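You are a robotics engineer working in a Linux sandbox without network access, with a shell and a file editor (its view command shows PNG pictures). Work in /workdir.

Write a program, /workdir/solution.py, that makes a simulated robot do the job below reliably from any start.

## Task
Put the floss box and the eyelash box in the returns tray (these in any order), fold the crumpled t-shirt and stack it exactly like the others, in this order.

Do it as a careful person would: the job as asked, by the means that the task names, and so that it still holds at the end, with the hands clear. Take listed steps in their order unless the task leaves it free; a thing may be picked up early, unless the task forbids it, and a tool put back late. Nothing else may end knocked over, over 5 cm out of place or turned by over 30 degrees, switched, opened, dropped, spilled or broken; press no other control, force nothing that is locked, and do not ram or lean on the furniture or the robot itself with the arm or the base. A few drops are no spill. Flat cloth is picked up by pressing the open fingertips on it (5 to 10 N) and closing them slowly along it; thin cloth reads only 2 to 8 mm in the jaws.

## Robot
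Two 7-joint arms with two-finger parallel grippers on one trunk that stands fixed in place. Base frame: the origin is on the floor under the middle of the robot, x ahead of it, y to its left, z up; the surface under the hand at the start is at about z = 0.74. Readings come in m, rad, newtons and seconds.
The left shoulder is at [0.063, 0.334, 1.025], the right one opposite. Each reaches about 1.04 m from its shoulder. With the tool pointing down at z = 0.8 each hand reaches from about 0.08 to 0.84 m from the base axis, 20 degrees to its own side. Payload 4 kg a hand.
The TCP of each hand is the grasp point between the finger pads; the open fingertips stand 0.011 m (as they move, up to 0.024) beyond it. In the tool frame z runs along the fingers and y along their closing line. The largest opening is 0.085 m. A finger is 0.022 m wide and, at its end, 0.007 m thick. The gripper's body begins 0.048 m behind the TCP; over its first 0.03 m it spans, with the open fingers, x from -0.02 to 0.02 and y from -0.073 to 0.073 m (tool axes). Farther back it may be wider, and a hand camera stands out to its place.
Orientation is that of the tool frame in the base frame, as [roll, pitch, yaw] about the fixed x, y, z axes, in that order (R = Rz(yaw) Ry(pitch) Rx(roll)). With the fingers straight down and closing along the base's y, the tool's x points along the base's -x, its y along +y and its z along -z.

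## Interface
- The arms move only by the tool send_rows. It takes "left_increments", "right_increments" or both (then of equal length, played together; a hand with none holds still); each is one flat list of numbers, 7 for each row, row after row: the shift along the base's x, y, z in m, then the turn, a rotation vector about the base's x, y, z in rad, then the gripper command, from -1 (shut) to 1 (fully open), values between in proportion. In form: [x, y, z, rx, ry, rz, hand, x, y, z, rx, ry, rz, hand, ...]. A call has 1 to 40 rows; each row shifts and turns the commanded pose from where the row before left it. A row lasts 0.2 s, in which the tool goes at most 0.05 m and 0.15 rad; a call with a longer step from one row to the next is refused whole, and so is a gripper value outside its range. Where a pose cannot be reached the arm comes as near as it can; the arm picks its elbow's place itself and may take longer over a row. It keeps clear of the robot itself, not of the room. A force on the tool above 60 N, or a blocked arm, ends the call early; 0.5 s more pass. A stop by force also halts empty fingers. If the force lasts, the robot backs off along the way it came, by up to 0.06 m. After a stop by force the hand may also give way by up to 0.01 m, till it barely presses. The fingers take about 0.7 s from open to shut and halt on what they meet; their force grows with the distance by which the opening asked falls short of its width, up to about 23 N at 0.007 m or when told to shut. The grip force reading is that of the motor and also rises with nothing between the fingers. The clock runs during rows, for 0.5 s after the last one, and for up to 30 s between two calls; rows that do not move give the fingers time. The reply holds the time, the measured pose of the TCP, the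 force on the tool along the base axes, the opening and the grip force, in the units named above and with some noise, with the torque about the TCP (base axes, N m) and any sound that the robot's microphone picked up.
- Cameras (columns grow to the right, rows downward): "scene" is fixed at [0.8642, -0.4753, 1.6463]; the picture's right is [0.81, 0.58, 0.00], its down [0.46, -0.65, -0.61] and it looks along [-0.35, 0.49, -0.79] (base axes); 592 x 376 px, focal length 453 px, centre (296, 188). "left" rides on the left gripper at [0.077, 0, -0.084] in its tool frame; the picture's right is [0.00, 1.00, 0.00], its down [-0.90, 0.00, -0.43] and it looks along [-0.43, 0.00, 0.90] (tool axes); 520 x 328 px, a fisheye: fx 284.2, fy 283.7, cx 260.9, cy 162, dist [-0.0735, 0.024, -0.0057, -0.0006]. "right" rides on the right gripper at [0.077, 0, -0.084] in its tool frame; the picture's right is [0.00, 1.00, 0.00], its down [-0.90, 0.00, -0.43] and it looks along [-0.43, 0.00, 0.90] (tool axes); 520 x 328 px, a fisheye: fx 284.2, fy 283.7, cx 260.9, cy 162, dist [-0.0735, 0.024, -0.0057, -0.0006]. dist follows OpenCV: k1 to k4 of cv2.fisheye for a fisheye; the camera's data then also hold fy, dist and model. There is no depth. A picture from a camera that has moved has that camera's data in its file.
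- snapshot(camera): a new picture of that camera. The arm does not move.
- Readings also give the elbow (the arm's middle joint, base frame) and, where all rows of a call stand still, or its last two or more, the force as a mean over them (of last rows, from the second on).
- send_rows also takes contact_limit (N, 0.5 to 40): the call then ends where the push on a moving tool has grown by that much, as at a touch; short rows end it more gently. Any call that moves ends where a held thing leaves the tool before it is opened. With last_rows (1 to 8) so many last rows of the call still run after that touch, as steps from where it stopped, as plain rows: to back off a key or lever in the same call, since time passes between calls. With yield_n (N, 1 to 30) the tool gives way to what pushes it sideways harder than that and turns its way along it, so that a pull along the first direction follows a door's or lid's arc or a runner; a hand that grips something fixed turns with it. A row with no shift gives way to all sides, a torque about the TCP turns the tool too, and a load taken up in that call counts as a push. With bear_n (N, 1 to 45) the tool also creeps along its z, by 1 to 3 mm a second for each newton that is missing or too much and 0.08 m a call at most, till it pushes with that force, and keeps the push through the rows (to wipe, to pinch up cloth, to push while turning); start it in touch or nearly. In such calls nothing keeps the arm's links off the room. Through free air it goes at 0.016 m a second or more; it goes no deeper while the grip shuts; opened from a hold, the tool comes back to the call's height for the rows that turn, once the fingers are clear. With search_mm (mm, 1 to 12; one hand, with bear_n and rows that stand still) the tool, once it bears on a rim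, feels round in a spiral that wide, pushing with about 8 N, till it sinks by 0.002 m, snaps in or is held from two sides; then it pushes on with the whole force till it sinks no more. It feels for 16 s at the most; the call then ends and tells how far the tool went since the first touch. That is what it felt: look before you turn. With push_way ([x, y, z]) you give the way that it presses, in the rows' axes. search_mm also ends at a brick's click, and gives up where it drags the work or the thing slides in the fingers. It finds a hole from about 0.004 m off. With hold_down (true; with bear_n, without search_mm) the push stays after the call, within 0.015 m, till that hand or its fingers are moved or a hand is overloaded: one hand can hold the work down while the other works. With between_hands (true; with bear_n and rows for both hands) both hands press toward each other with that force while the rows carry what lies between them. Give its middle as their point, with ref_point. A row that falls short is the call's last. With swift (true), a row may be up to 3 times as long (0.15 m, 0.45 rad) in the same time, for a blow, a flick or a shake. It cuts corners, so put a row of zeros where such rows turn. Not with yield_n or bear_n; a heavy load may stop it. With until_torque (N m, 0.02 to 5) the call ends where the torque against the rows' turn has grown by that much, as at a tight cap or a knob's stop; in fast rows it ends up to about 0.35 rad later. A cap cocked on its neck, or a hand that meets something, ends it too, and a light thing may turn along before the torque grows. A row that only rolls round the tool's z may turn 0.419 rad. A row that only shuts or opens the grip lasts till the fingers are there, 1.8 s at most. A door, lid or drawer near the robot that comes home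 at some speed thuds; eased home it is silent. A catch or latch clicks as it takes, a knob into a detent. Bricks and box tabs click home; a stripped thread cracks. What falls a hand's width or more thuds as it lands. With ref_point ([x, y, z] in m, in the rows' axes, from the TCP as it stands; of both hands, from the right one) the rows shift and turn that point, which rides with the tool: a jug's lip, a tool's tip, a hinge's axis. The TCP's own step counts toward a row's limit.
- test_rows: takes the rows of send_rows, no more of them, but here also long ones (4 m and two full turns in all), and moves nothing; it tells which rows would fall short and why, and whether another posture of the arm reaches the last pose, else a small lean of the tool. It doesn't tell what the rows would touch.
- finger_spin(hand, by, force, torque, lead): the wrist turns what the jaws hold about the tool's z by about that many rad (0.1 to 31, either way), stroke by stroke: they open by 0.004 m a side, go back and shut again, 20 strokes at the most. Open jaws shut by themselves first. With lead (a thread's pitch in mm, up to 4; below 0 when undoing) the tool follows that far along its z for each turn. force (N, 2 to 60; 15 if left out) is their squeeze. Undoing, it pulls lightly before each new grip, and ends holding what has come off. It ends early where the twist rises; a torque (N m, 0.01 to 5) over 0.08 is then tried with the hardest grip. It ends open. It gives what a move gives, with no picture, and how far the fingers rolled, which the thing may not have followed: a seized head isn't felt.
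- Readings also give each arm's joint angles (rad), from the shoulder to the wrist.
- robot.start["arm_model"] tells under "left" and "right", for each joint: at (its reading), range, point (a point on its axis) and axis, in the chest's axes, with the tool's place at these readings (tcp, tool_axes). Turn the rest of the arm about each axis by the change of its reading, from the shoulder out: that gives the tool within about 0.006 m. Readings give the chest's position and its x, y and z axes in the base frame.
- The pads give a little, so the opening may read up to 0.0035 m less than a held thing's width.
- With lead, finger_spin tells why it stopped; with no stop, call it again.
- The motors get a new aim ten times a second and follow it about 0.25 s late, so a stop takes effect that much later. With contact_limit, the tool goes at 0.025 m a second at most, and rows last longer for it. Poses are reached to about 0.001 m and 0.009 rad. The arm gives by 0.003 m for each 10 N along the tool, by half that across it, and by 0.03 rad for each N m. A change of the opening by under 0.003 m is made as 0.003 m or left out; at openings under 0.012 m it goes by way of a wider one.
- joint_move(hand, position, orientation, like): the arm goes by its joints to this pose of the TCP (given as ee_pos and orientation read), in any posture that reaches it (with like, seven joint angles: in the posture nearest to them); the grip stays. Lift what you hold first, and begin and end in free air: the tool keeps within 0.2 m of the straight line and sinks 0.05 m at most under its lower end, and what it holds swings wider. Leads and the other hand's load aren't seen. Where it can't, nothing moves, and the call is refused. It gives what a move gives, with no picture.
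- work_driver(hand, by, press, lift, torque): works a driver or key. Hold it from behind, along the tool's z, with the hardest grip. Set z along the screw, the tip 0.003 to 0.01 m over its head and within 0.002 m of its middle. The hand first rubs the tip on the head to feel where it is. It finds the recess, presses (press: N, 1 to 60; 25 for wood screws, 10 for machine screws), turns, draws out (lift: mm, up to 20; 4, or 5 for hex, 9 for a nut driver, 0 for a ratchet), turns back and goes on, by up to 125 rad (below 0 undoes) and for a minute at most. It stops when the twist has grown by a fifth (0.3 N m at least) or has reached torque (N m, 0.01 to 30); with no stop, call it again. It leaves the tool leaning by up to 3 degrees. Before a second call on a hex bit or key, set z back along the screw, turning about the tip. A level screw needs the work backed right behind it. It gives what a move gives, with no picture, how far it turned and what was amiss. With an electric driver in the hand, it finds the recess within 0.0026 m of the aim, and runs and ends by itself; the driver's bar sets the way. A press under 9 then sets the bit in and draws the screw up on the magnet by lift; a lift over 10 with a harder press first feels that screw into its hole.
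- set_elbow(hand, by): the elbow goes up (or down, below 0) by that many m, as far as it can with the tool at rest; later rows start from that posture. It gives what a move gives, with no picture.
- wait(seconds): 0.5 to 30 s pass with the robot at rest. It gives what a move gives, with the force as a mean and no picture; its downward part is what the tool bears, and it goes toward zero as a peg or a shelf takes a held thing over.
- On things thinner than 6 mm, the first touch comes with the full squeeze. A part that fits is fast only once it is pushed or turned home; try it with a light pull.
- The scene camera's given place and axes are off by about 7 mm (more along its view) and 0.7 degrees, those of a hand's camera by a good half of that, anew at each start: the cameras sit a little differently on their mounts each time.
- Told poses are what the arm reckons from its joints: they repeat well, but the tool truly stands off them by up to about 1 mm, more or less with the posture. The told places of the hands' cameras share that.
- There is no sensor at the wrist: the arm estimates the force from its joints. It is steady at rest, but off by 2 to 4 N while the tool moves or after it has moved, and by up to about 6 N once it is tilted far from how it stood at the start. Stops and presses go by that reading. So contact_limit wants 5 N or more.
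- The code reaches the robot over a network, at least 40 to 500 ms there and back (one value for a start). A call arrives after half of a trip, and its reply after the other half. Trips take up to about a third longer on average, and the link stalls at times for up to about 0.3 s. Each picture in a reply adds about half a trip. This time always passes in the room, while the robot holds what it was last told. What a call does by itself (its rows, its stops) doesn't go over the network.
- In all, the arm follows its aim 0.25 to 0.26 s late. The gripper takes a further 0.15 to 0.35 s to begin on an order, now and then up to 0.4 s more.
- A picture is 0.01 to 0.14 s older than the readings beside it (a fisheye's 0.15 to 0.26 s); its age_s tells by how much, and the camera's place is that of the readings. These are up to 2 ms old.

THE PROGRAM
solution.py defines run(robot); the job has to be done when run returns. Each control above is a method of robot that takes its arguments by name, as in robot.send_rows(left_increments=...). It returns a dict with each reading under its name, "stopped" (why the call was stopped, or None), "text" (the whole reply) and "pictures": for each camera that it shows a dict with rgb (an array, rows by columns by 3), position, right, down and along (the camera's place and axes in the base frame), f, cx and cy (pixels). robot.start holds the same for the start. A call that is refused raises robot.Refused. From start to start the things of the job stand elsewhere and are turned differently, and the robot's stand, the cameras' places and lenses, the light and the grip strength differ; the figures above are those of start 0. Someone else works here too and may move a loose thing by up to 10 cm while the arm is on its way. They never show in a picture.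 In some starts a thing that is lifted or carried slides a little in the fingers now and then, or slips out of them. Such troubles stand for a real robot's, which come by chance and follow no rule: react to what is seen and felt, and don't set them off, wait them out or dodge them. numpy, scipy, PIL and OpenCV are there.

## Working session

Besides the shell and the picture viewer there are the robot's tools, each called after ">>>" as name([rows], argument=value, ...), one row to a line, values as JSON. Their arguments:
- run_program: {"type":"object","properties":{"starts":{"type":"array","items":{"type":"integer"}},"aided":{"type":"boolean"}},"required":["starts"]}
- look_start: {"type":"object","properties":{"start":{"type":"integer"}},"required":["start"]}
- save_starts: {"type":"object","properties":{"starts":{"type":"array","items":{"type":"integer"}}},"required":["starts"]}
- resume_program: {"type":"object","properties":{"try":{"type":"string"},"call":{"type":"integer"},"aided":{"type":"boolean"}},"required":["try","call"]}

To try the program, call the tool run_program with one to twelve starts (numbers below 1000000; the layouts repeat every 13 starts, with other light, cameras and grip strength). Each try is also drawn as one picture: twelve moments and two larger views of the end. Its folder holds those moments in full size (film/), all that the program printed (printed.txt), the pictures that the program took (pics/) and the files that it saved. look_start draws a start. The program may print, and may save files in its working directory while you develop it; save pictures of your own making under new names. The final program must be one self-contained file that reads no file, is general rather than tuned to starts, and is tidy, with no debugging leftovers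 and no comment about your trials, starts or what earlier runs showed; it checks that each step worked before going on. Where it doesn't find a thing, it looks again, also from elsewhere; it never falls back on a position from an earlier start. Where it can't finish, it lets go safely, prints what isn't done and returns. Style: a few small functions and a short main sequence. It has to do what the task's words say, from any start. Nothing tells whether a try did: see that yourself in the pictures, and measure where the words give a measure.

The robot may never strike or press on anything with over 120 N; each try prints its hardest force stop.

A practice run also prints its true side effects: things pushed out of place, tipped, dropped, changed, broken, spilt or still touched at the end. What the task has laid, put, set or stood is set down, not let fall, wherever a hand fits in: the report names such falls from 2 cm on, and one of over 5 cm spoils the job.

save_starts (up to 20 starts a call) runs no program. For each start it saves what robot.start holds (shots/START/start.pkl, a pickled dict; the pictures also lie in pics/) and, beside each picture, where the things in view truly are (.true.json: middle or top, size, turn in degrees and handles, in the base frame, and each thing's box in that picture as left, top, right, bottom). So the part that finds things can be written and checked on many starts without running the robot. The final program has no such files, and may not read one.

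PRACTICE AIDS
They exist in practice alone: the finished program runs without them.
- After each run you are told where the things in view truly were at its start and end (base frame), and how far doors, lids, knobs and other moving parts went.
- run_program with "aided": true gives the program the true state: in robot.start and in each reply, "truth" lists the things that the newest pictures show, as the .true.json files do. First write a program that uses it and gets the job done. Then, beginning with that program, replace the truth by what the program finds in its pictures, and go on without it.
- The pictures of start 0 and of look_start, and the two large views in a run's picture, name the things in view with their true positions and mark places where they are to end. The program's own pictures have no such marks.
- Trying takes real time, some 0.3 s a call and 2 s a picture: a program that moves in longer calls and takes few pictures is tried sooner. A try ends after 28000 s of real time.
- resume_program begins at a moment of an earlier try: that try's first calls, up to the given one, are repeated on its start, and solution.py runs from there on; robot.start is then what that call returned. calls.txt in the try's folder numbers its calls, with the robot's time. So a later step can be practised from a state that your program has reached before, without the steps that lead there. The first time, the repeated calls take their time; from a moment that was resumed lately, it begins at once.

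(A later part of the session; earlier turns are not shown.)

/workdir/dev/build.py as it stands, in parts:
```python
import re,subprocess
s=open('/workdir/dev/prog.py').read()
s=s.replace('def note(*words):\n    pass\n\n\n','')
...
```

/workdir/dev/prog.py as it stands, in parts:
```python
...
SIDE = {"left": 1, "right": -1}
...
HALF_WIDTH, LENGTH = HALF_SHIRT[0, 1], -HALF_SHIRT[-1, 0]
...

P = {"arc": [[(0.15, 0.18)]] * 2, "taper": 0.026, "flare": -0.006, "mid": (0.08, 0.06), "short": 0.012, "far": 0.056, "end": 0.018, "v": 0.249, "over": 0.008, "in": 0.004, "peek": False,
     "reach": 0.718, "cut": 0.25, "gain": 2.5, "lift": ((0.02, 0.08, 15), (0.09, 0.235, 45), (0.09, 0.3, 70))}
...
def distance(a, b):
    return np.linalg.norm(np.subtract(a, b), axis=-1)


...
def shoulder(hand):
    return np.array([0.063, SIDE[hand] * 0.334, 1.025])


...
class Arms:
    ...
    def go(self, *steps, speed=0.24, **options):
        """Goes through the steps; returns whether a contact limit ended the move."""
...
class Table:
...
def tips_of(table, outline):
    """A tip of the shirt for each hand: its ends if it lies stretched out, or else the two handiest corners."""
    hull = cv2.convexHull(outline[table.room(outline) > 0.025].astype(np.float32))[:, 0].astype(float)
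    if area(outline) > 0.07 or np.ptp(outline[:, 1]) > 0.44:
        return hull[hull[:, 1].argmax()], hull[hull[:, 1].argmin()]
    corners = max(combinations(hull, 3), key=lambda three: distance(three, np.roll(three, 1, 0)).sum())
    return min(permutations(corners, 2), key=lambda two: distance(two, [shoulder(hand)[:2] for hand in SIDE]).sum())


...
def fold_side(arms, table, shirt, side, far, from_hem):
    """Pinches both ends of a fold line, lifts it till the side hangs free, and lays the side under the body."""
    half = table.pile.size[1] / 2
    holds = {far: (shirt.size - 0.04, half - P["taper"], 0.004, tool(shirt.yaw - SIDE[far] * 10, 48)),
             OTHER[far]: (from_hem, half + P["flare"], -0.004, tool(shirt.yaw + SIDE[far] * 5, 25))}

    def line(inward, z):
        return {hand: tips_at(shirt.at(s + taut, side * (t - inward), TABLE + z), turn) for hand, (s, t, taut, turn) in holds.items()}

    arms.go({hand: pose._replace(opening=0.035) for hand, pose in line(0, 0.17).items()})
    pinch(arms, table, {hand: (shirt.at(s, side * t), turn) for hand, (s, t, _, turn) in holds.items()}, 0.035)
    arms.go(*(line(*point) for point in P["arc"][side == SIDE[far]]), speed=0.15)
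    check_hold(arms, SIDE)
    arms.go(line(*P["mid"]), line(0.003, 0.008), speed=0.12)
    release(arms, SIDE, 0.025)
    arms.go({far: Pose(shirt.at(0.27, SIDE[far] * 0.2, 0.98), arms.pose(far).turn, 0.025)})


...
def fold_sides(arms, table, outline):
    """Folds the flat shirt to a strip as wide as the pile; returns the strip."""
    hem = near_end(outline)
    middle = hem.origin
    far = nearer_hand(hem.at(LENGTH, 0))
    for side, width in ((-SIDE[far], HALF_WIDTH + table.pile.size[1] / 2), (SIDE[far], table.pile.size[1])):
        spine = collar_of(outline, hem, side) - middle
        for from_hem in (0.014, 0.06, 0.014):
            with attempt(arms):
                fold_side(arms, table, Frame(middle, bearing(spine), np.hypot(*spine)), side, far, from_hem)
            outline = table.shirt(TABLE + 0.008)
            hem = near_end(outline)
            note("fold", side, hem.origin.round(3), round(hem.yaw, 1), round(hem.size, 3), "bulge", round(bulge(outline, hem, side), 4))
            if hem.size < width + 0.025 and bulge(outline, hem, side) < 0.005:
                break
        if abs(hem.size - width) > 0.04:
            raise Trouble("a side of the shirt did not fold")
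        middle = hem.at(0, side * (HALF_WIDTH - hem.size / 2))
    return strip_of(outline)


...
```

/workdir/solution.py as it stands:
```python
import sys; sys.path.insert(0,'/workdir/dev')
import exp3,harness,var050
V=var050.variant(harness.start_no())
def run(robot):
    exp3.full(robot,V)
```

View /workdir/runs/050_start634/film.png

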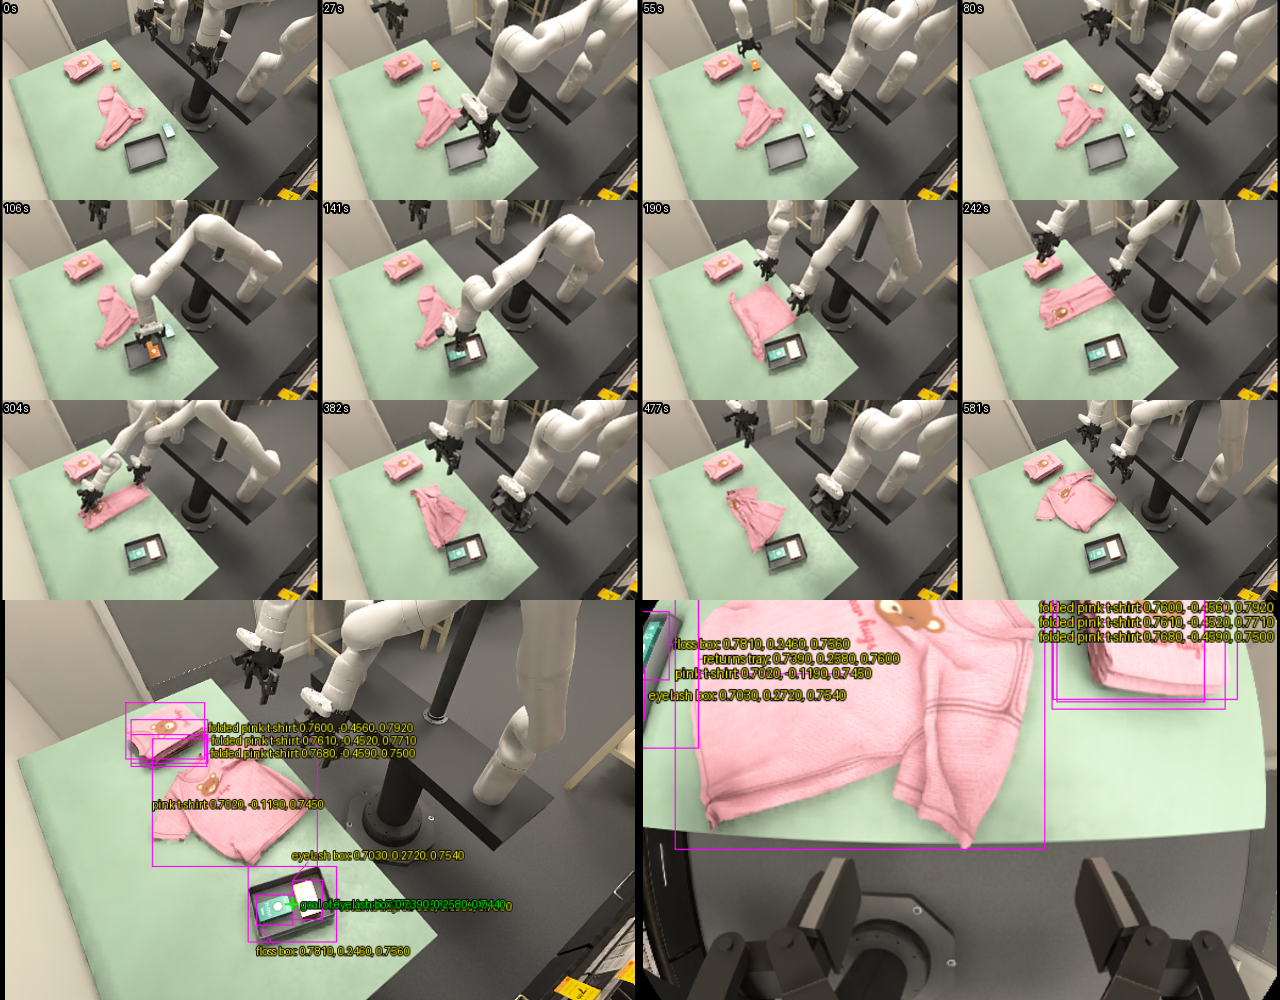

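```bash
cd /workdir; grep -n -E "^.{0,12}(hem|fold|collar|strip|tips|hang|missed|short)" runs/050_start634/log.txt | cut -c1-200 | head -70; python3 - <<'E'
import cv2,glob,numpy as np
F=sorted(glob.glob('/workdir/runs/050_start634/top*.png'))
R=[cv2.imread(f) for f in F]; print(len(R),R[0].shape)
h=300; R=[cv2.resize(r,(int(r.shape[1]*h/r.shape[0]),h)) for r in R]
n=5
while len(R)%n: R.append(np.zeros_like(R[0]))
cv2.imwrite('/workdir/tmp/z.png',np.vstack([np.hstack(R[i:i+n]) for i in range(0,len(R),n)]))
E
```

```text
43:[87 155s] hem [ 0.679 -0.097] 11.6 0.253 [[-0.042, 0.162], [0.003, -0.168]] 0.286 0.0598
46:[87 155s] tips [[0.606, 0.054], [0.716, -0.26]] 11.30630312876957 {'left': (array([0.618, 0.053]), array([180.,   0.,  -3.])), 'right': (array([ 0.719, -0.248]), array([180.,   0.,  66.]))}
49:[92 172s] hang (0.16635504052905653, 0.22) 0.22
53:[99 186s] hem [ 0.582 -0.021] 1.4 0.326 [[0.002, 0.161], [0.005, -0.163]] 0.308 0.095
54:[99 186s] collar [0.0038 0.2861 0.0089] [0.269 0.27  0.27  0.27  0.27  0.271 0.271 0.271 0.273 0.274 0.274 0.274
56:[99 186s] collar [ 0.0051  0.2808 -0.0429] [0.266 0.268 0.269 0.269 0.269 0.269 0.27  0.27  0.27  0.27  0.271 0.271
60:[104 200s] hang (0.15011107303327553, 0.14500000000000002) 0.14500000000000002
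64:[111 215s] hem [ 0.498 -0.083] -1.8 0.318 [[-0.002, 0.153], [-0.003, -0.155]] 0.438 0.1401
65:[111 215s] collar [ 0.0018  0.4398 -0.0028] [0.418 0.421 0.425 0.429 0.436 0.438 0.434 0.43  0.427 0.427 0.425 0.426
67:[111 215s] collar [ 0.001   0.4407 -0.0012] [0.418 0.421 0.425 0.429 0.436 0.438 0.434 0.429 0.427 0.427 0.426 0.426
69:[111 215s] collar [ 0.0018  0.4398 -0.0028] [0.418 0.421 0.425 0.429 0.436 0.438 0.434 0.43  0.427 0.427 0.425 0.426
76:[124 249s] fold 1 [ 0.499 -0.103] 1.0 0.224 bulge 0.0025
77:[124 249s] collar [0.004  0.4367 0.008 ] [0.408 0.414 0.418 0.422 0.424 0.431 0.433 0.427 0.425 0.423 0.423 0.426
84:[137 284s] fold -1 [ 0.515 -0.067] -4.6 0.148 bulge 0.0065
90:[150 314s] fold -1 [ 0.52  -0.079] -1.5 0.142 bulge 0.0029
96:[158 327s] hem [ 0.519 -0.081] 0.0 0.142 [[0.003, 0.067], [-0.001, -0.065]] 0.421 0.0627
99:[158 327s] tips [[0.522, -0.014], [0.518, -0.146]] -9.735708138159481 {'left': (array([ 0.53 , -0.022]), array([180.,   0., -45.])), 'right': (array([ 0.526, -0.137]), array([180.,   0.,  45.]))}
104:[168 350s] hem [ 0.519 -0.082] 0.0 0.14 [[0.003, 0.068], [-0.001, -0.064]] 0.421 0.0628
107:[168 350s] tips [[0.518, -0.018], [0.928, -0.166]] 40.0 {'left': (array([ 0.528, -0.025]), array([180.,   0., -15.])), 'right': (array([ 0.921, -0.156]), array([180., -45.,  45.]))}
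110:[173 371s] hang (0.17, 0.22) 0.22
115:[181 386s] hem [ 0.644 -0.065] 9.1 0.327 [[-0.021, 0.138], [-0.018, -0.15]] 0.25 0.0731
116:[181 386s] collar [ 0.0109  0.1932 -0.0364] [0.142 0.144 0.146 0.149 0.153 0.156 0.162 0.164 0.165 0.169 0.173 0.176
118:[181 386s] collar [ 0.0127  0.1776 -0.0296] [0.142 0.145 0.149 0.153 0.156 0.16  0.163 0.165 0.169 0.172 0.174 0.177
122:[186 400s] hang (0.13201388821915752, 0.14500000000000002) 0.14500000000000002
126:[193 414s] hem [ 0.56  -0.066] -0.6 0.264 [[-0.052, 0.128], [-0.052, -0.18]] 0.376 0.1132
127:[193 414s] collar [ 0.0086  0.3711 -0.042 ] [0.291 0.299 0.307 0.313 0.321 0.327 0.333 0.338 0.344 0.348 0.354 0.36
129:[193 414s] collar [0.0138 0.371  0.014 ] [0.331 0.336 0.34  0.346 0.352 0.358 0.362 0.368 0.372 0.376 0.376 0.367
133:[198 429s] hang (0.1420129864654276, 0.14500000000000002) 0.14500000000000002
137:[205 443s] hem [ 0.554 -0.111] 1.0 0.213 [[-0.053, 0.156], [-0.049, -0.16]] 0.387 0.1136
140:[205 443s] tips [[0.77, 0.086], [0.718, -0.31]] -15.480884113596971 {'left': (array([0.766, 0.075]), array([180., -12., -60.])), 'right': (array([ 0.712, -0.299]), array([180.,   0.,  50.]))}
143:[210 460s] hang (0.17, 0.22) 0.22
147:[217 477s] hem [ 0.68  -0.073] 13.8 0.283 [[-0.049, 0.134], [-0.044, -0.12]] 0.247 0.0776
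148:[217 477s] collar [ 0.0046  0.1916 -0.0423] [0.151 0.154 0.156 0.16  0.161 0.166 0.168 0.171 0.173 0.175 0.178 0.179
150:[217 477s] collar [0.0079 0.1924 0.0143] [0.167 0.17  0.172 0.174 0.177 0.179 0.18  0.181 0.18  0.183 0.187 0.186
154:[222 496s] hang (0.11534991166074675, 0.13534991166074675) 0.13534991166074675
158:[229 511s] hem [ 0.554 -0.068] -1.4 0.227 [[-0.051, 0.129], [-0.052, -0.149]] 0.372 0.1176
161:[229 511s] tips [[0.734, 0.13], [0.704, -0.29]] -12.085621113851346 {'left': (array([0.734, 0.118]), array([180., -12., -77.])), 'right': (array([ 0.7  , -0.279]), array([180.,   0.,  43.]))}
164:[234 532s] hang (0.17, 0.22) 0.22
168:[241 546s] hem [ 0.683 -0.048] 9.3 0.26 [[-0.045, 0.123], [-0.037, -0.168]] 0.215 0.0842
169:[241 546s] collar [0.0041 0.2107 0.0082] [0.181 0.183 0.185 0.186 0.186 0.187 0.189 0.191 0.194 0.196 0.198 0.199
171:[241 546s] collar [0.0062 0.2116 0.0698] [0.189 0.193 0.195 0.196 0.198 0.199 0.201 0.201 0.202 0.202 0.203 0.203
175:[246 560s] hang (0.1337154761856132, 0.14500000000000002) 0.14500000000000002
14 (360, 700, 3)
```

View /workdir/tmp/z.png

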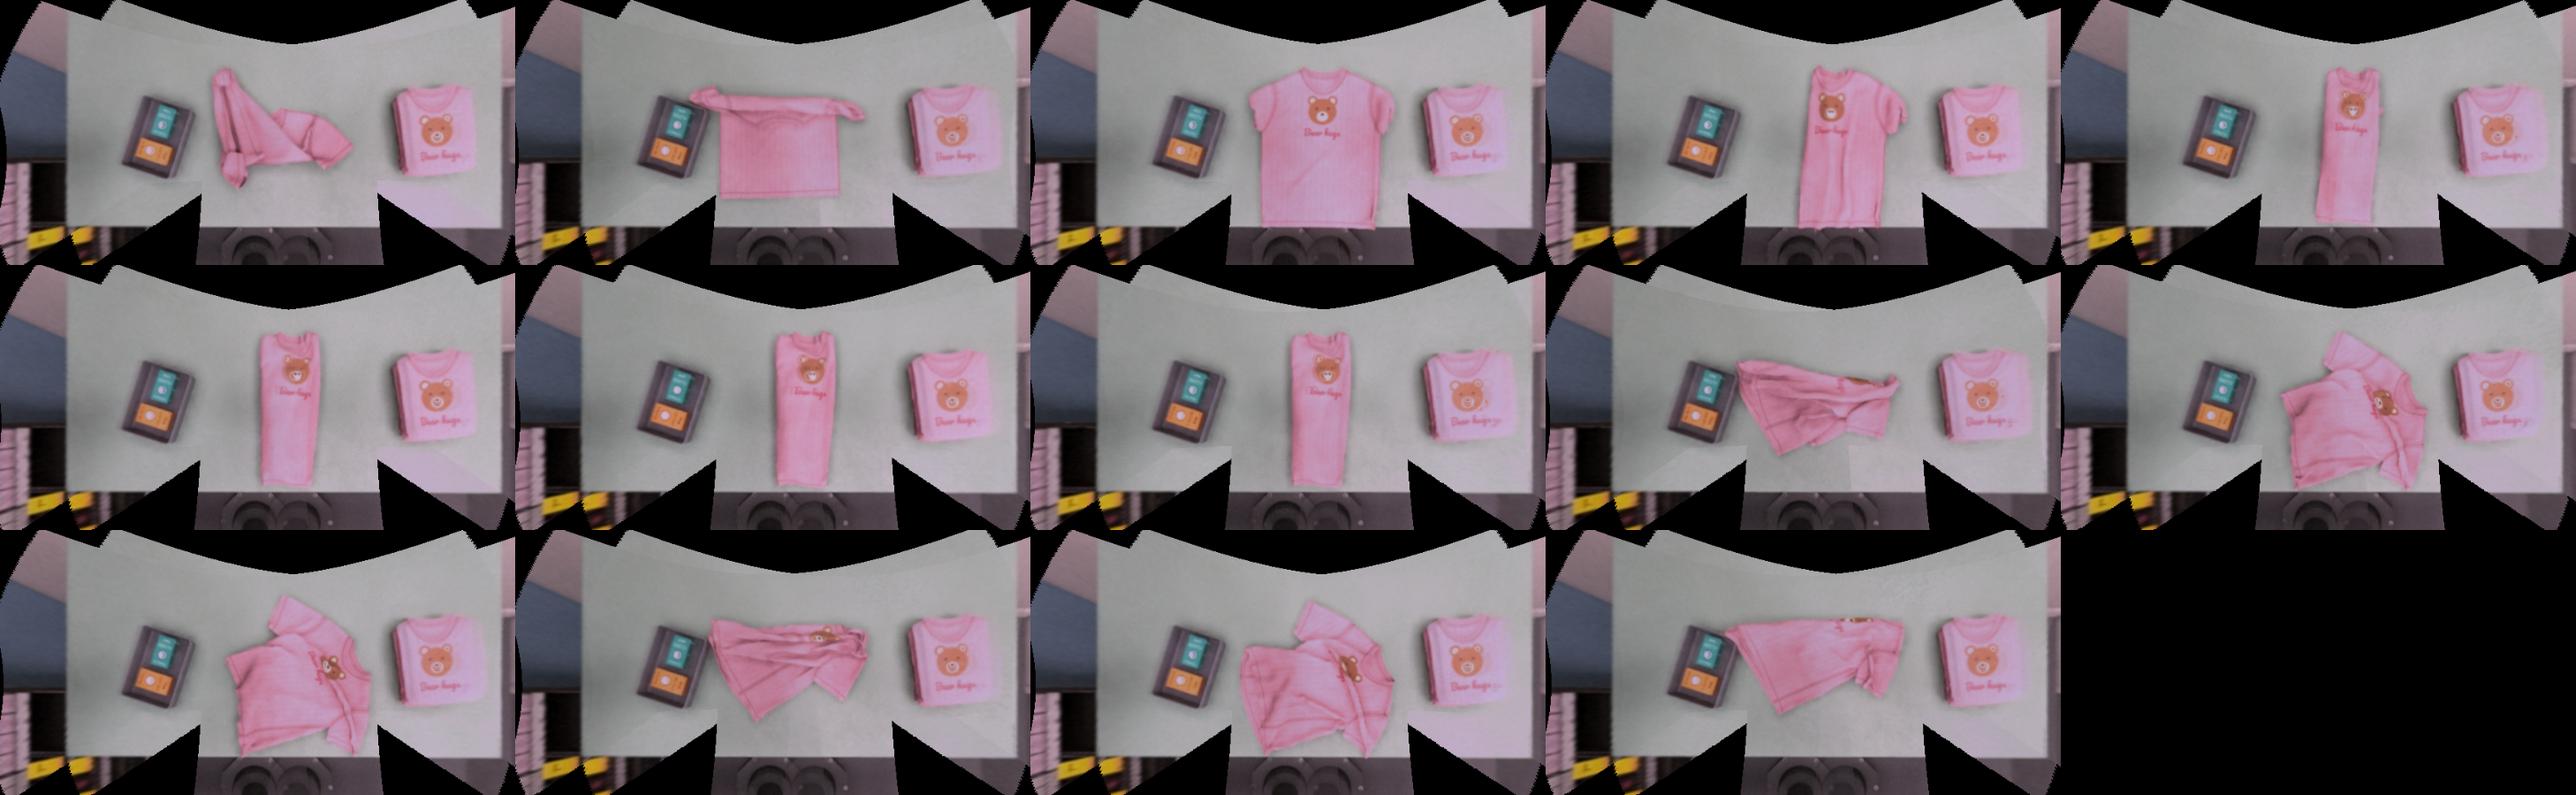

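```bash
cd /workdir; for d in runs/050_*; do echo $d $(ls -lt --time-style=+%H:%M:%S $d | awk 'NR==2{print $6}') $(ls -ltr --time-style=+%H:%M:%S $d | awk 'NR==2{print $6}') $(wc -l < $d/calls.txt); done; cat dev/exp3.py; cat dev/tab.py; cat dev/sleeves.py; cat dev/sheet.py
```

```text
runs/050_start625 15:17:53 00:00:00 142
runs/050_start628 15:17:39 00:00:00 166
runs/050_start632 15:18:57 00:00:00 150
runs/050_start634 15:32:43 00:00:00 257
runs/050_start638 15:16:05 00:00:00 139
runs/050_start641 15:17:22 00:00:00 156
runs/050_start645 15:22:43 00:00:00 172
runs/050_start647 15:18:58 00:00:00 150
runs/050_start651 15:17:01 00:00:00 143
runs/050_start654 15:17:33 00:00:00 141
runs/050_start658 15:18:20 00:00:00 142
runs/050_start660 15:21:37 00:00:00 213
import sys; sys.path.insert(0,'/workdir/dev')
import prog,harness
from prog import *
from exp import PILE,side,SH
def show(table,colours,o,tag):
    pile=table.pile; l=pile.local(o); prog.note('result',tag,l.min(0).round(3),l.max(0).round(3))
    g=np.stack(np.mgrid[0.15:-0.15:230j,0.15:-0.15:240j],-1)@pile.axes+pile.origin; m=((g-ORIGIN)/RES)[...,::-1].astype(np.float32)
    im=np.clip(np.nan_to_num(cv2.remap(np.ascontiguousarray(colours[...,2::-1]),m,None,cv2.INTER_CUBIC))*160,0,255).astype(np.uint8)
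    cv2.rectangle(im,(120-76,115-88),(120+76,115+88),(255,0,0),1); cv2.putText(im,f'{harness.start_no()} {tag}',(2,12),0,.45,(255,0,0),1)
    SH.append(im); cv2.imwrite('seq.png',np.hstack(SH))
    t=table.eyes.arms.robot.truth.get('pink t-shirt'); p=PILE[harness.start_no()%13]; f=Frame(p[:2],p[2]); mm=lambda a:(1000*f.local(a)).round().astype(int).tolist()
    if t: prog.note('TRUE',tag,sorted(mm(t['corners'])),'neck',mm(t['neck']),'own',mm(t['own_corners']),'top',t['top_z'])
def full(robot,V):
    prog.P.update(V); top_of=prog.top_of; fold_side=prog.fold_side; bulge=prog.bulge; check=prog.check_pile; seen=set(); forced=set()
    def top2(table):
        c,o=top_of(table); show(table,c,o,str(len(SH))); return c,o
    def fold2(arms,table,shirt,sd,far,from_hem):
        mid=prog.P['mid']
        if 'bad' in V and sd not in seen: prog.P['mid']=V['bad']
        seen.add(sd)
        try: fold_side(arms,table,shirt,sd,far,from_hem)
        finally: prog.P['mid']=mid
    def check2(table):
        try: check(table)
        finally: side(table)
    prog.top_of=top2; prog.fold_side=fold2; prog.check_pile=check2
    harness.go(robot,prog)
import glob,re,sys,numpy as np,cv2
sys.path.insert(0,'/workdir/dev')
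R=[]
for r in sys.argv[1:]:
  for d in sorted(glob.glob(f'/workdir/runs/{r}_*')):
    log=open(d+'/log.txt').read(); k=int(d.split('start')[1]); tag=(re.search(r"'tag': '(\w+)'",log) or [0,''])[1]
    num=lambda l:[float(x) for x in re.findall(r'-?\d+\.?\d*(?:e-?\d+)?',l)]
    res=[num(x) for x in re.findall(r'\] result \d (.*)',log)]; T=[num(x) for x in re.findall(r'\] TRUE \d (.*)',log)]
    if not res: print(k,'none'); continue
    a,b,t,u=res[0],res[-1],T[0] if T else [0]*19,T[-1] if T else [0]*19
    st=num(re.findall(r'\] strip (.*)',log)[-1]); bl=[round(1000*float(x)) for x in re.findall(r'bulge (\S+)',log)]
    R.append((tag,k%13,k,f"{k} L{k%13:<2d} {tag} strip {[round(1000*x) for x in st[5:11:2]+st[10:11]]} b{bl} t {a[1]*1000:.0f} {a[3]*1000:.0f} W {1000*(a[3]-a[1]):.0f}>{1000*(b[3]-b[1]):.0f} s {b[0]*1000:.0f} {b[2]*1000:.0f} neck {t[8]:.0f} {t[9]:.0f}>{u[9]:.0f} hem {t[10]:.0f},{t[11]:.0f} {t[12]:.0f},{t[13]:.0f} top {1000*t[18]-802:.0f}>{1000*u[18]-802:.0f}",cv2.imread(d+'/seq.png')))
R.sort(key=lambda r:r[:3])
for r in R: print(r[3])
def cell(r):
    im=r[4]; n=im.shape[1]//240; c=np.hstack([im[:,20:220],im[:,240*(n-2)+20:240*(n-2)+220]]); cv2.putText(c,f'L{r[1]} {r[0]}',(100,12),0,.45,(255,0,0),1); return c
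C=[cell(r) for r in R]; C+=[C[0]*0]*(-len(C)%4)
cv2.imwrite('/workdir/tmp/z.png',np.vstack([np.hstack(C[i:i+4]) for i in range(0,len(C),4)]))
import glob,re,sys,numpy as np
sys.path.insert(0,'/workdir/dev'); from prog import *
for r in sys.argv[1:]:
  for d in sorted(glob.glob(f'/workdir/runs/{r}_*')):
    log=open(d+'/log.txt').read(); k=int(d.split('start')[1])
    if '] strip' not in log: continue
    log=log[:log.rindex('] strip')+80]
    m=re.findall(r'\] top\d+ own (\[\[.*?\]\]) neck (\[.*?\])',log); first=re.search(r'\] fold (-?1)',log).group(1)
    st=[float(x) for x in re.findall(r'-?\d+\.?\d*',re.findall(r'\] strip (.*)',log)[-1])]; f=Frame(st[:2],st[2])
    T=[(1000*f.local(eval(x[0])[2:]))[:,1].round().astype(int).tolist() for x in m[-3:]]
    print(r,k,k%13,first,T,(re.search(r"'tag': '(\w+)'",log) or [0,''])[1],end=' | ')
    if k%2: print()
  print()
"""sheet.py RUN [starts]: top views from the saved pictures of an unaided run"""
import sys,glob,re,numpy as np,cv2
sys.path.insert(0,'/workdir/dev'); import prog
from prog import *
from lib import loadpic
def groups(d):
    fs=sorted(f for f in glob.glob(d+'/pics/*.png') if 'scene' not in f); P=[loadpic(f) for f in fs]; G=[]
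    for f,p in zip(fs,P):
        p['f_']=f
        if G and f[-8]==G[-1]['f_'][-8] and distance(p['position'],G[-1]['position'])<.002 and int(f.split('/')[-1][:3])==int(G[-1]['n'])+1:
            n=int(f.split('/')[-1][:3])
            if whiteness(p)<whiteness(G[-1]): G[-1]=p
            G[-1]['n']=n
        else: p['n']=int(f.split('/')[-1][:3]); G.append(p)
    return G
def pairs(G):
    out=[]
    for a,b in zip(G,G[1:]):
        if abs(a['position'][0]-.69)<.005 and abs(b['position'][0]-.69)<.005 and min(abs(a['position'][1]-b['position'][1]-x) for x in(.28,.2))<.01 and a['n']>20: out.append((a,b))
    return out
def top(pp,z,c,half=150,size=165,x=(40,340)):
    vs=[View(p) for p in pp]; im=np.clip(np.dstack([merged(vs,lambda c:c[...,k],z) for k in (2,1,0)])*160,0,255).astype(np.uint8)[::-1,::-1]
    r=int(359-(c[0]-.4)/.002); q=int(699-(c[1]+.7)/.002); im=np.pad(im,((200,200),(200,200),(0,0)))
    return cv2.resize(im[200+r-half:200+r+half,200+q-half:200+q+half],(size,size),interpolation=cv2.INTER_AREA if size<2*half else cv2.INTER_CUBIC)
if __name__=='__main__':
    D=sorted(glob.glob(f'/workdir/runs/{sys.argv[1]}_*'))
    if len(sys.argv)>2 and sys.argv[2]!='all': D=[d for d in D if d.split('start')[-1] in sys.argv[2].split(',')]
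    S=int(sys.argv[3]) if len(sys.argv)>3 else 165; R=[]
    for d in D:
        G=groups(d); pr=pairs(G)
        if not pr: continue
        row=[top(pp,.748,(.73,(pp[0]['position'][1]+pp[1]['position'][1])/2),140,S) for pp in pr[-5:]]
        while len(row)<5: row.append(row[0]*0)
        l=G[-1]; row.append(top([l],.822,l['position'][:2]+.4*l['along'][:2]/-l['along'][2]+[.03,0],85,S))
        cv2.putText(row[0],d.split('start')[-1]+f' n{len(pr)}',(2,12),0,.45,(255,0,0),1); R.append(np.hstack(row))
    if len(R)>6 and S<170:
        if len(R)%2: R.append(R[0]*0)
        R=[np.hstack([R[i],R[i+len(R)//2]]) for i in range(len(R)//2)]
    cv2.imwrite('/workdir/tmp/z.png',np.vstack(R))
```

```bash
cd /workdir; for r in 047 048 049; do python3 dev/tab.py $r; done 2>&1 | sort -k2,2 -V; for r in 047 048 049; do python3 dev/sleeves.py $r; done | tr '|' '\n' | grep -v '^ *$' | sed 's/^ *//' | sort -k3,3n
```

```text
494 L0   strip [190, 180, 164, 152] b[2, 2] t -107 114 W 221>215 s -118 112 neck 97 -5>-4 hem 76,116 69,-42 top 44>41
495 L1   strip [178, 168, 154, 148] b[12, 12, 11, 3] t -107 103 W 210>193 s -110 114 neck 97 0>-2 hem 67,59 73,-73 top 44>42
534 L1  PTS strip [158, 162, 154, 150] b[2, 3] t -99 99 W 198>192 s -114 104 neck 88 3>4 hem 52,41 53,-24 top 49>42
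573 L1  ATS strip [165, 166, 161, 151] b[3, 3] t -93 100 W 193>191 s -111 106 neck 86 12>14 hem 45,56 51,-24 top 50>40
496 L2   strip [176, 170, 156, 144] b[3, 1] t -98 108 W 206>198 s -115 117 neck 99 9>6 hem 62,55 71,-53 top 43>43
497 L3   strip [180, 172, 158, 156] b[2, 1] t -96 106 W 202>195 s -116 108 neck 97 -1>-5 hem 61,60 62,-25 top 43>42
498 L4   strip [180, 172, 156, 146] b[2, 2] t -109 102 W 211>206 s -118 109 neck 95 -38>-37 hem 55,61 49,-57 top 50>47
511 L4   strip [180, 164, 146, 140] b[4, 4] t -103 114 W 217>214 s -119 100 neck 90 -13>-19 hem 45,110 55,-40 top 50>41
524 L4  AtW strip [164, 150, 136, 126] b[8, 4, 2] t -119 111 W 230>203 s -116 100 neck 83 -16>-20 hem 53,91 72,-61 top 49>44
537 L4  PtS strip [168, 152, 134, 128] b[2, 2] t -104 110 W 214>208 s -119 100 neck 77 -11>-12 hem 46,61 37,-23 top 53>47
550 L4  ATS strip [162, 158, 140, 132] b[2, 4] t -98 100 W 198>196 s -114 100 neck 77 -11>-10 hem 57,36 60,-64 top 51>41
563 L4  PTW strip [178, 170, 160, 156] b[2, 3] t -92 104 W 196>191 s -117 102 neck 90 -20>-23 hem 61,54 63,-34 top 50>47
576 L4  AtS strip [154, 156, 148, 146] b[2, 3] t -97 105 W 202>197 s -118 99 neck 76 -21>-22 hem 49,49 31,-61 top 58>50
589 L4  PtW strip [162, 154, 144, 140] b[2, 2] t -94 104 W 198>193 s -118 101 neck 91 -10>-15 hem 66,74 69,-16 top 43>40
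602 L4  ATW strip [154, 156, 146, 146] b[3, 2] t -83 110 W 193>191 s -118 109 neck 92 -3>-5 hem 64,54 58,-8 top 44>38
615 L4  PTS strip [156, 158, 154, 154] b[2, 2] t -103 111 W 214>212 s -118 102 neck 85 -31>-33 hem 42,90 43,-37 top 55>46
499 L5   strip [182, 178, 166, 160] b[3, 3] t -117 99 W 216>212 s -119 110 neck 110 -2>-3 hem 38,27 52,-38 top 50>41
502 L8   strip [180, 170, 158, 150] b[2, 2] t -88 111 W 199>191 s -118 103 neck 85 20>13 hem 64,51 55,-21 top 47>41
580 L8  AtS strip [156, 156, 148, 148] b[2, 3] t -95 96 W 191>192 s -120 109 neck 93 -3>-4 hem 53,40 54,-19 top 45>36
593 L8  PtW strip [154, 158, 158, 158] b[4, 2] t -105 98 W 203>197 s -119 105 neck 90 -8>-6 hem 37,46 67,-47 top 41>40
606 L8  ATW strip [158, 161, 152, 151] b[2, 3] t -94 102 W 196>191 s -114 117 neck 100 14>12 hem 57,39 64,-18 top 40>35
619 L8  PTS strip [158, 168, 164, 154] b[3, 3] t -122 103 W 225>216 s -126 119 neck 110 -1>2 hem 40,0 52,-46 top 54>45
503 L9   strip [182, 168, 154, 146] b[3, 3] t -96 103 W 199>199 s -119 114 neck 104 0>-4 hem 83,37 78,-55 top 41>35
555 L9  AtS strip [164, 164, 158, 156] b[3, 3] t -106 93 W 199>199 s -114 115 neck 99 -7>-6 hem 62,24 56,-20 top 40>34
568 L9  PtW strip [168, 166, 162, 162] b[2, 1] t -107 98 W 205>199 s -117 114 neck 100 -4>-6 hem 59,50 78,-40 top 41>39
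504 L10  strip [188, 174, 156, 148] b[2, 2] t -110 103 W 213>198 s -117 118 neck 100 -26>-29 hem 67,75 60,-45 top 45>42
530 L10 AtW strip [180, 166, 148, 140] b[3, 3] t -111 107 W 218>203 s -114 109 neck 94 -28>-26 hem 69,62 68,-57 top 48>43
543 L10 PtS strip [170, 162, 150, 148] b[2, 2] t -101 99 W 200>195 s -114 110 neck 96 -15>-16 hem 60,35 57,-45 top 48>40
556 L10 ATS strip [162, 160, 152, 152] b[2, 3] t -105 96 W 201>194 s -117 107 neck 88 -24>-23 hem 70,51 58,-45 top 48>40
569 L10 PTW strip [174, 166, 156, 148] b[2, 2] t -103 109 W 212>200 s -117 111 neck 99 -27>-32 hem 71,75 61,-53 top 48>42
505 L11  strip [202, 194, 184, 184] b[5, 2] t -117 121 W 238>219 s -117 106 neck 90 12>8 hem 61,69 61,-60 top 39>39
506 L12  strip [186, 178, 176, 172] b[2, 1] t -113 99 W 212>203 s -122 106 neck 85 -9>0 hem 23,35 52,-45 top 54>44
532 L12 AtW strip [164, 166, 162, 156] b[2, 2] t -100 95 W 195>196 s -116 110 neck 91 6>3 hem 57,24 74,-27 top 39>38
545 L12 PtS strip [174, 164, 154, 144] b[2, 1] t -94 103 W 197>197 s -120 102 neck 77 10>11 hem 48,35 63,-44 top 52>49
558 L12 ATS strip [166, 160, 152, 146] b[2, 2] t -88 107 W 195>190 s -118 101 neck 70 11>0 hem 51,43 54,-34 top 49>41
571 L12 PTW strip [173, 175, 163, 153] b[2, 3] t -102 97 W 199>200 s -116 106 neck 81 12>11 hem 57,51 57,-29 top 43>39
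047 494 0 -1 [[-194, 185], [18, 182], [19, -39]]  
047 495 1 -1 [[79, 192], [79, 191], [5, -58]]  
049 534 1 -1 [[-178, 172], [43, 166], [-57, -39]] PTS 
049 573 1 -1 [[-171, 168], [68, 166], [-29, -20]] ATS 
047 496 2 -1 [[-177, 174], [32, 172], [40, -55]]  
047 497 3 -1 [[-181, 177], [33, 175], [35, -58]]  
047 498 4 1 [[-238, 137], [-231, -54], [28, 51]]  
047 511 4 1 [[-174, 184], [-175, -48], [10, 40]]  
048 524 4 1 [[-150, -29], [-144, -22], [-27, 5]] AtW 
048 537 4 1 [[-177, 184], [-177, -41], [4, 51]] PtS 
048 550 4 1 [[-163, 182], [-159, -51], [13, 49]] ATS 
048 563 4 1 [[-197, 169], [-198, -43], [33, 35]] PTW 
048 576 4 1 [[-198, 189], [-205, -34], [-14, 32]] AtS 
048 589 4 1 [[-204, 180], [-203, -71], [35, -8]] PtW 
048 602 4 1 [[-164, 181], [-161, -67], [15, 49]] ATW 
048 615 4 1 [[-195, 159], [-198, -73], [25, 60]] PTS 
047 499 5 -1 [[-155, 185], [29, 179], [19, -17]]  
047 502 8 -1 [[-202, 166], [33, 165], [-2, -43]]  
049 580 8 -1 [[-222, 189], [58, 188], [-20, -43]] AtS 
049 593 8 -1 [[-166, 165], [48, 165], [31, -56]] PtW 
049 606 8 -1 [[-164, 199], [60, 196], [-58, -30]] ATW 
049 619 8 -1 [[-151, 182], [71, 182], [-44, -24]] PTS 
047 503 9 -1 [[-172, 183], [21, 182], [-38, -34]]  
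049 555 9 -1 [[-222, 180], [44, 178], [58, -29]] AtS 
049 568 9 -1 [[-166, 176], [52, 175], [65, -58]] PtW 
047 504 10 1 [[-175, 177], [-174, -53], [27, 57]]  
049 530 10 1 [[-203, 185], [-204, -55], [10, 51]] AtW 
049 543 10 1 [[-182, 158], [-183, -40], [21, 48]] PtS 
049 556 10 1 [[-184, 171], [-185, -58], [22, 49]] ATS 
049 569 10 1 [[-173, 160], [-175, -43], [10, 47]] PTW 
047 505 11 -1 [[-199, 183], [37, 181], [37, -43]]  
047 506 12 -1 [[-217, 167], [30, 166], [39, -46]]  
048 532 12 -1 [[-176, 175], [43, 174], [51, -36]] AtW 
048 545 12 -1 [[-169, 164], [32, 164], [52, -49]] PtS 
048 558 12 -1 [[-166, 168], [61, 167], [-6, -48]] ATS 
048 571 12 -1 [[-152, 216], [61, 215], [74, -48]] PTW 
```

```bash
cd /workdir; for d in runs/050_* runs/049_* runs/048_*; do k=${d##*start}; echo "$k L$((k%13)) $(grep -o "'tag': '[A-Za-z]*'" $d/log.txt | head -1 | cut -d"'" -f4) $(grep -E '\] hem ' $d/log.txt | tail -1 | sed -E 's/.*\] +(-?[0-9.]+) ([0-9.]+) \[\[.*/yaw \1 w \2/') | $(grep -E '\] fold ' $d/log.txt | sed -E 's/.*\] (-?[0-9.]+) ([0-9.]+) bulge.*/\1 \2/' | tr '\n' ';')"; done; python3 - <<'E'
import cv2,glob,numpy as np,re
rows=[]
for k in (628,641,654,647,625,632):
    d=f'/workdir/runs/050_start{k}'
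    F=sorted(glob.glob(d+'/top*.png'))[-3:]
    R=[cv2.imread(f)[60:330,220:520] for f in F]
    cv2.putText(R[0],str(k),(2,14),0,.5,(255,0,0),1)
    rows.append(np.hstack(R))
cv2.imwrite('/workdir/tmp/z.png',np.vstack([np.hstack(rows[i:i+2]) for i in range(0,6,2)]))
E
```

```text
625 L1 X yaw 0.0 w 0.316 | -2.6 0.218;4.8 0.16;
628 L4 X yaw 1.1 w 0.318 | 4.1 0.227;0.0 0.166;
632 L8 X yaw -2.3 w 0.289 | -1.0 0.214;1.5 0.152;
634 L10 X yaw 9.3 w 0.26 | 1.0 0.224;-4.6 0.148;-1.5 0.142;
638 L1 Y yaw 0.4 w 0.322 | -1.9 0.24;1.1 0.171;
641 L4 Y yaw 0.4 w 0.32 | 1.9 0.238;-2.3 0.162;
645 L8 Y yaw -0.4 w 0.316 | -1.6 0.23;-0.8 0.153;0.0 0.154;2.2 0.155;
647 L10 Y yaw 0.0 w 0.318 | 2.9 0.234;0.0 0.158;
651 L1 Z yaw -1.1 w 0.322 | -3.3 0.245;2.2 0.178;
654 L4 Z yaw 0.7 w 0.316 | 2.9 0.24;2.1 0.156;
658 L8 Z yaw -0.4 w 0.316 | -2.5 0.233;-2.9 0.158;
660 L10 Z yaw -0.8 w 0.316 | 2.4 0.24;2.2 0.154;-2.8 0.165;
530 L10 AtW yaw -1.1 w 0.322 | 1.9 0.254;-2.7 0.18;
534 L1 PTS yaw 0.4 w 0.312 | 0.0 0.23;0.0 0.158;
543 L10 PtS yaw -0.7 w 0.322 | 2.3 0.248;1.4 0.17;
555 L9 AtS yaw 0.0 w 0.316 | -2.4 0.237;0.0 0.164;
556 L10 ATS yaw 1.9 w 0.31 | 3.9 0.231;-0.7 0.162;
568 L9 PtW yaw -1.1 w 0.32 | -2.8 0.248;-1.5 0.167;
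569 L10 PTW yaw -2.2 w 0.315 | 2.4 0.241;-2.0 0.175;
573 L1 ATS yaw 1.2 w 0.318 | -1.4 0.241;0.0 0.162;
580 L8 AtS yaw -0.7 w 0.32 | -1.0 0.23;2.9 0.156;
593 L8 PtW yaw 0.0 w 0.316 | -1.4 0.236;-3.4 0.154;
606 L8 ATW yaw -1.4 w 0.317 | -2.9 0.237;-1.4 0.156;
619 L8 PTS yaw -1.1 w 0.318 | -1.5 0.229;-2.1 0.158;
524 L4 AtW yaw -1.2 w 0.317 | 1.1 0.238;1.5 0.234;-3.7 0.165;
532 L12 AtW yaw 0.7 w 0.317 | -2.1 0.24;0.0 0.166;
537 L4 PtS yaw -1.1 w 0.318 | 1.4 0.247;0.0 0.168;
545 L12 PtS yaw 1.8 w 0.314 | 0.9 0.241;4.1 0.173;
550 L4 ATS yaw 1.1 w 0.322 | 1.5 0.236;1.6 0.163;
558 L12 ATS yaw 0.7 w 0.318 | -1.5 0.235;0.0 0.166;
563 L4 PTW yaw -0.7 w 0.322 | 2.4 0.242;0.0 0.178;
571 L12 PTW yaw -0.7 w 0.32 | -3.0 0.242;-3.3 0.173;
576 L4 AtS yaw 0.8 w 0.318 | 2.9 0.244;0.9 0.154;
589 L4 PtW yaw -2.2 w 0.313 | -1.5 0.233;-3.7 0.161;
602 L4 ATW yaw 0.7 w 0.316 | 2.5 0.234;1.5 0.156;
615 L4 PTS yaw 0.0 w 0.318 | 1.0 0.236;0.0 0.156;
```

View /workdir/tmp/z.png

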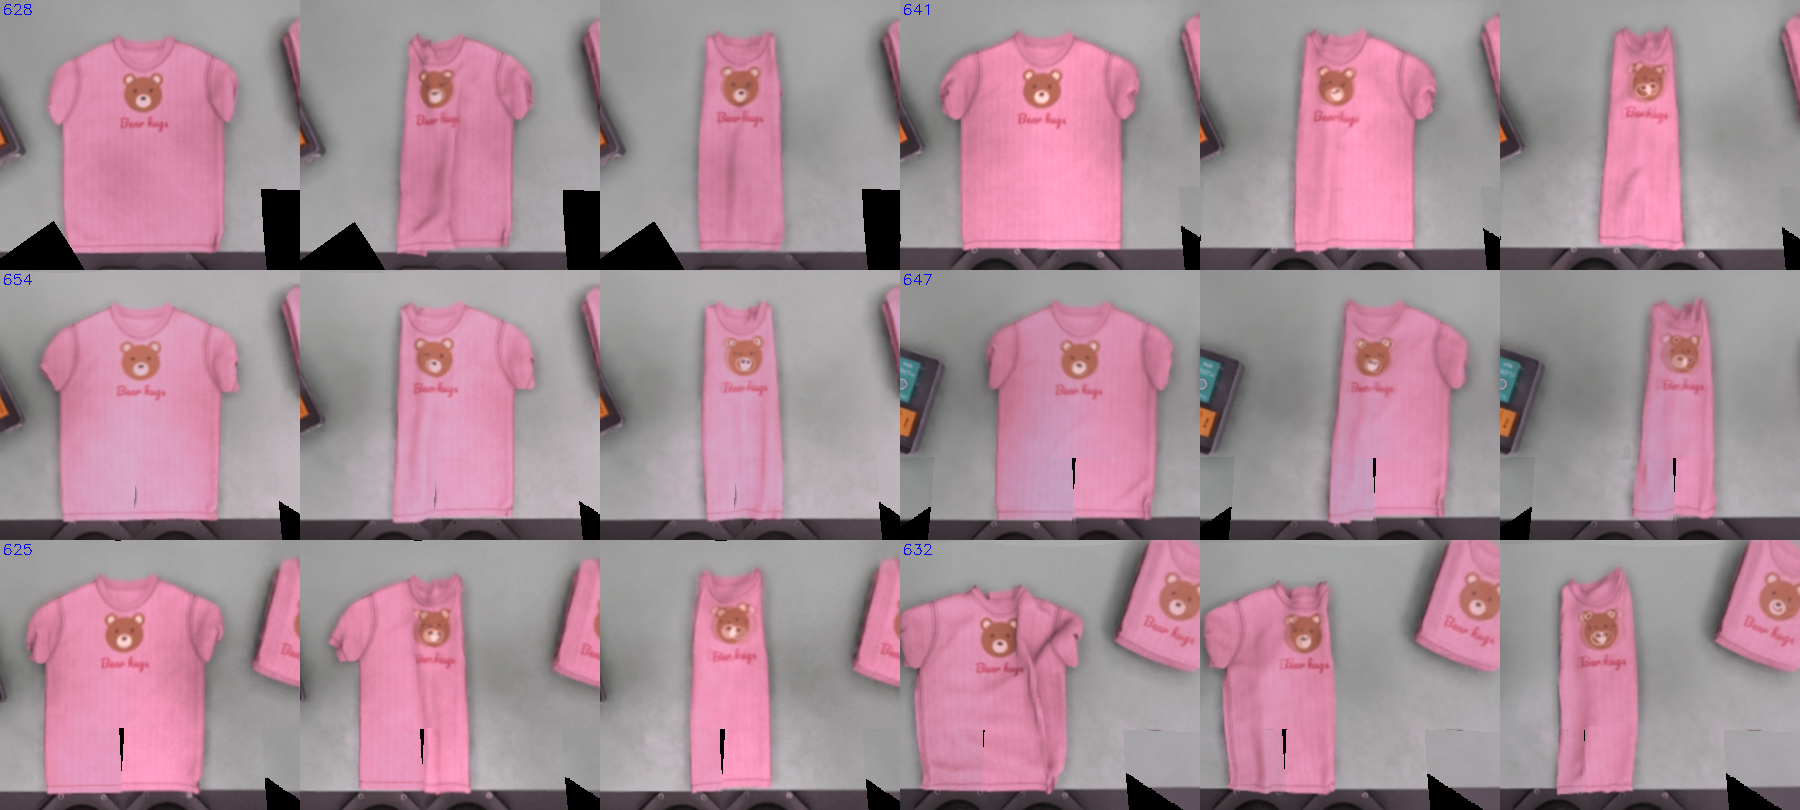

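```bash
cd /workdir; cp dev/prog.py dev/prog_v8.py; python3 - <<'E'
import re
s=open('dev/prog.py').read()
s=s.replace('''P = {"arc": [[(0.15, 0.18)]] * 2, "taper": 0.026,''','''P = {"first": 0, "taper": {1: 0.026, -1: 0.026},''')
s=s.replace('half - P["taper"], 0.004','half - P["taper"][side], 0.004')
s=s.replace('''    arms.go(*(line(*point) for point in P["arc"][side == SIDE[far]]), speed=0.15)''','''    arms.go(line(0.15, 0.18), speed=0.15)''')
s=s.replace('''    for side, width in ((-SIDE[far], HALF_WIDTH + table.pile.size[1] / 2), (SIDE[far], table.pile.size[1])):''','''    first = P["first"] or -SIDE[far]
    for side, width in ((first, HALF_WIDTH + table.pile.size[1] / 2), (-first, table.pile.size[1])):''')
s=s.replace("        if abs(hem.size - width) > 0.04:\n","        if not -0.07 < hem.size - width < 0.04:\n")
s=s.replace('''    return min(permutations(corners, 2), key=lambda two: distance(two, [shoulder(hand)[:2] for hand in SIDE]).sum())''','''    shoulders = [shoulder(hand)[:2] for hand in SIDE]
    return min(permutations(corners, 2), key=lambda two: (distance(*two) < 0.2, distance(two, shoulders).sum()))''')
open('dev/prog.py','w').write(s)
E
diff dev/prog_v8.py dev/prog.py
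cat > dev/var051.py <<'E'
def variant(k):
    if k<700: return dict(peek=False,tag='S',first=-1)
    return dict(peek=False,tag='C',taper={1:0.032,-1:0.018})
E
sed -i 's/var050/var051/g' solution.py; cat solution.py
grep -h '\] tips' runs/04[789]_*/log.txt runs/050_*/log.txt | python3 -c "
import sys,re,numpy as np
D=[]
for l in sys.stdin:
    t=eval(re.search(r'tips (\[\[.*?\]\])',l).group(1)); D.append(np.linalg.norm(np.subtract(*t)))
print(np.round(sorted(D),2))"
python3 dev/mock.py 034_start9 2>&1 | tail -5
```

```text
41c41
< P = {"arc": [[(0.15, 0.18)]] * 2, "taper": 0.026, "flare": -0.006, "mid": (0.08, 0.06), "short": 0.012, "far": 0.056, "end": 0.018, "v": 0.249, "over": 0.008, "in": 0.004, "peek": False,
---
> P = {"first": 0, "taper": {1: 0.026, -1: 0.026}, "flare": -0.006, "mid": (0.08, 0.06), "short": 0.012, "far": 0.056, "end": 0.018, "v": 0.249, "over": 0.008, "in": 0.004, "peek": False,
667c667,668
<     return min(permutations(corners, 2), key=lambda two: distance(two, [shoulder(hand)[:2] for hand in SIDE]).sum())
---
>     shoulders = [shoulder(hand)[:2] for hand in SIDE]
>     return min(permutations(corners, 2), key=lambda two: (distance(*two) < 0.2, distance(two, shoulders).sum()))
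769c770
<     holds = {far: (shirt.size - 0.04, half - P["taper"], 0.004, tool(shirt.yaw - SIDE[far] * 10, 48)),
---
>     holds = {far: (shirt.size - 0.04, half - P["taper"][side], 0.004, tool(shirt.yaw - SIDE[far] * 10, 48)),
777c778
<     arms.go(*(line(*point) for point in P["arc"][side == SIDE[far]]), speed=0.15)
---
>     arms.go(line(0.15, 0.18), speed=0.15)
813c814,815
<     for side, width in ((-SIDE[far], HALF_WIDTH + table.pile.size[1] / 2), (SIDE[far], table.pile.size[1])):
---
>     first = P["first"] or -SIDE[far]
>     for side, width in ((first, HALF_WIDTH + table.pile.size[1] / 2), (-first, table.pile.size[1])):
823c825
<         if abs(hem.size - width) > 0.04:
---
>         if not -0.07 < hem.size - width < 0.04:
import sys; sys.path.insert(0,'/workdir/dev')
import exp3,harness,var051
V=var051.variant(harness.start_no())
def run(robot):
    exp3.full(robot,V)
[0.13 0.33 0.33 0.33 0.33 0.33 0.33 0.33 0.33 0.33 0.33 0.33 0.33 0.33
 0.33 0.33 0.33 0.33 0.33 0.33 0.33 0.33 0.33 0.33 0.33 0.33 0.33 0.33
 0.33 0.33 0.33 0.34 0.34 0.34 0.34 0.34 0.34 0.34 0.34 0.34 0.34 0.34
 0.34 0.34 0.34 0.34 0.34 0.34 0.34 0.4  0.42 0.44]
```

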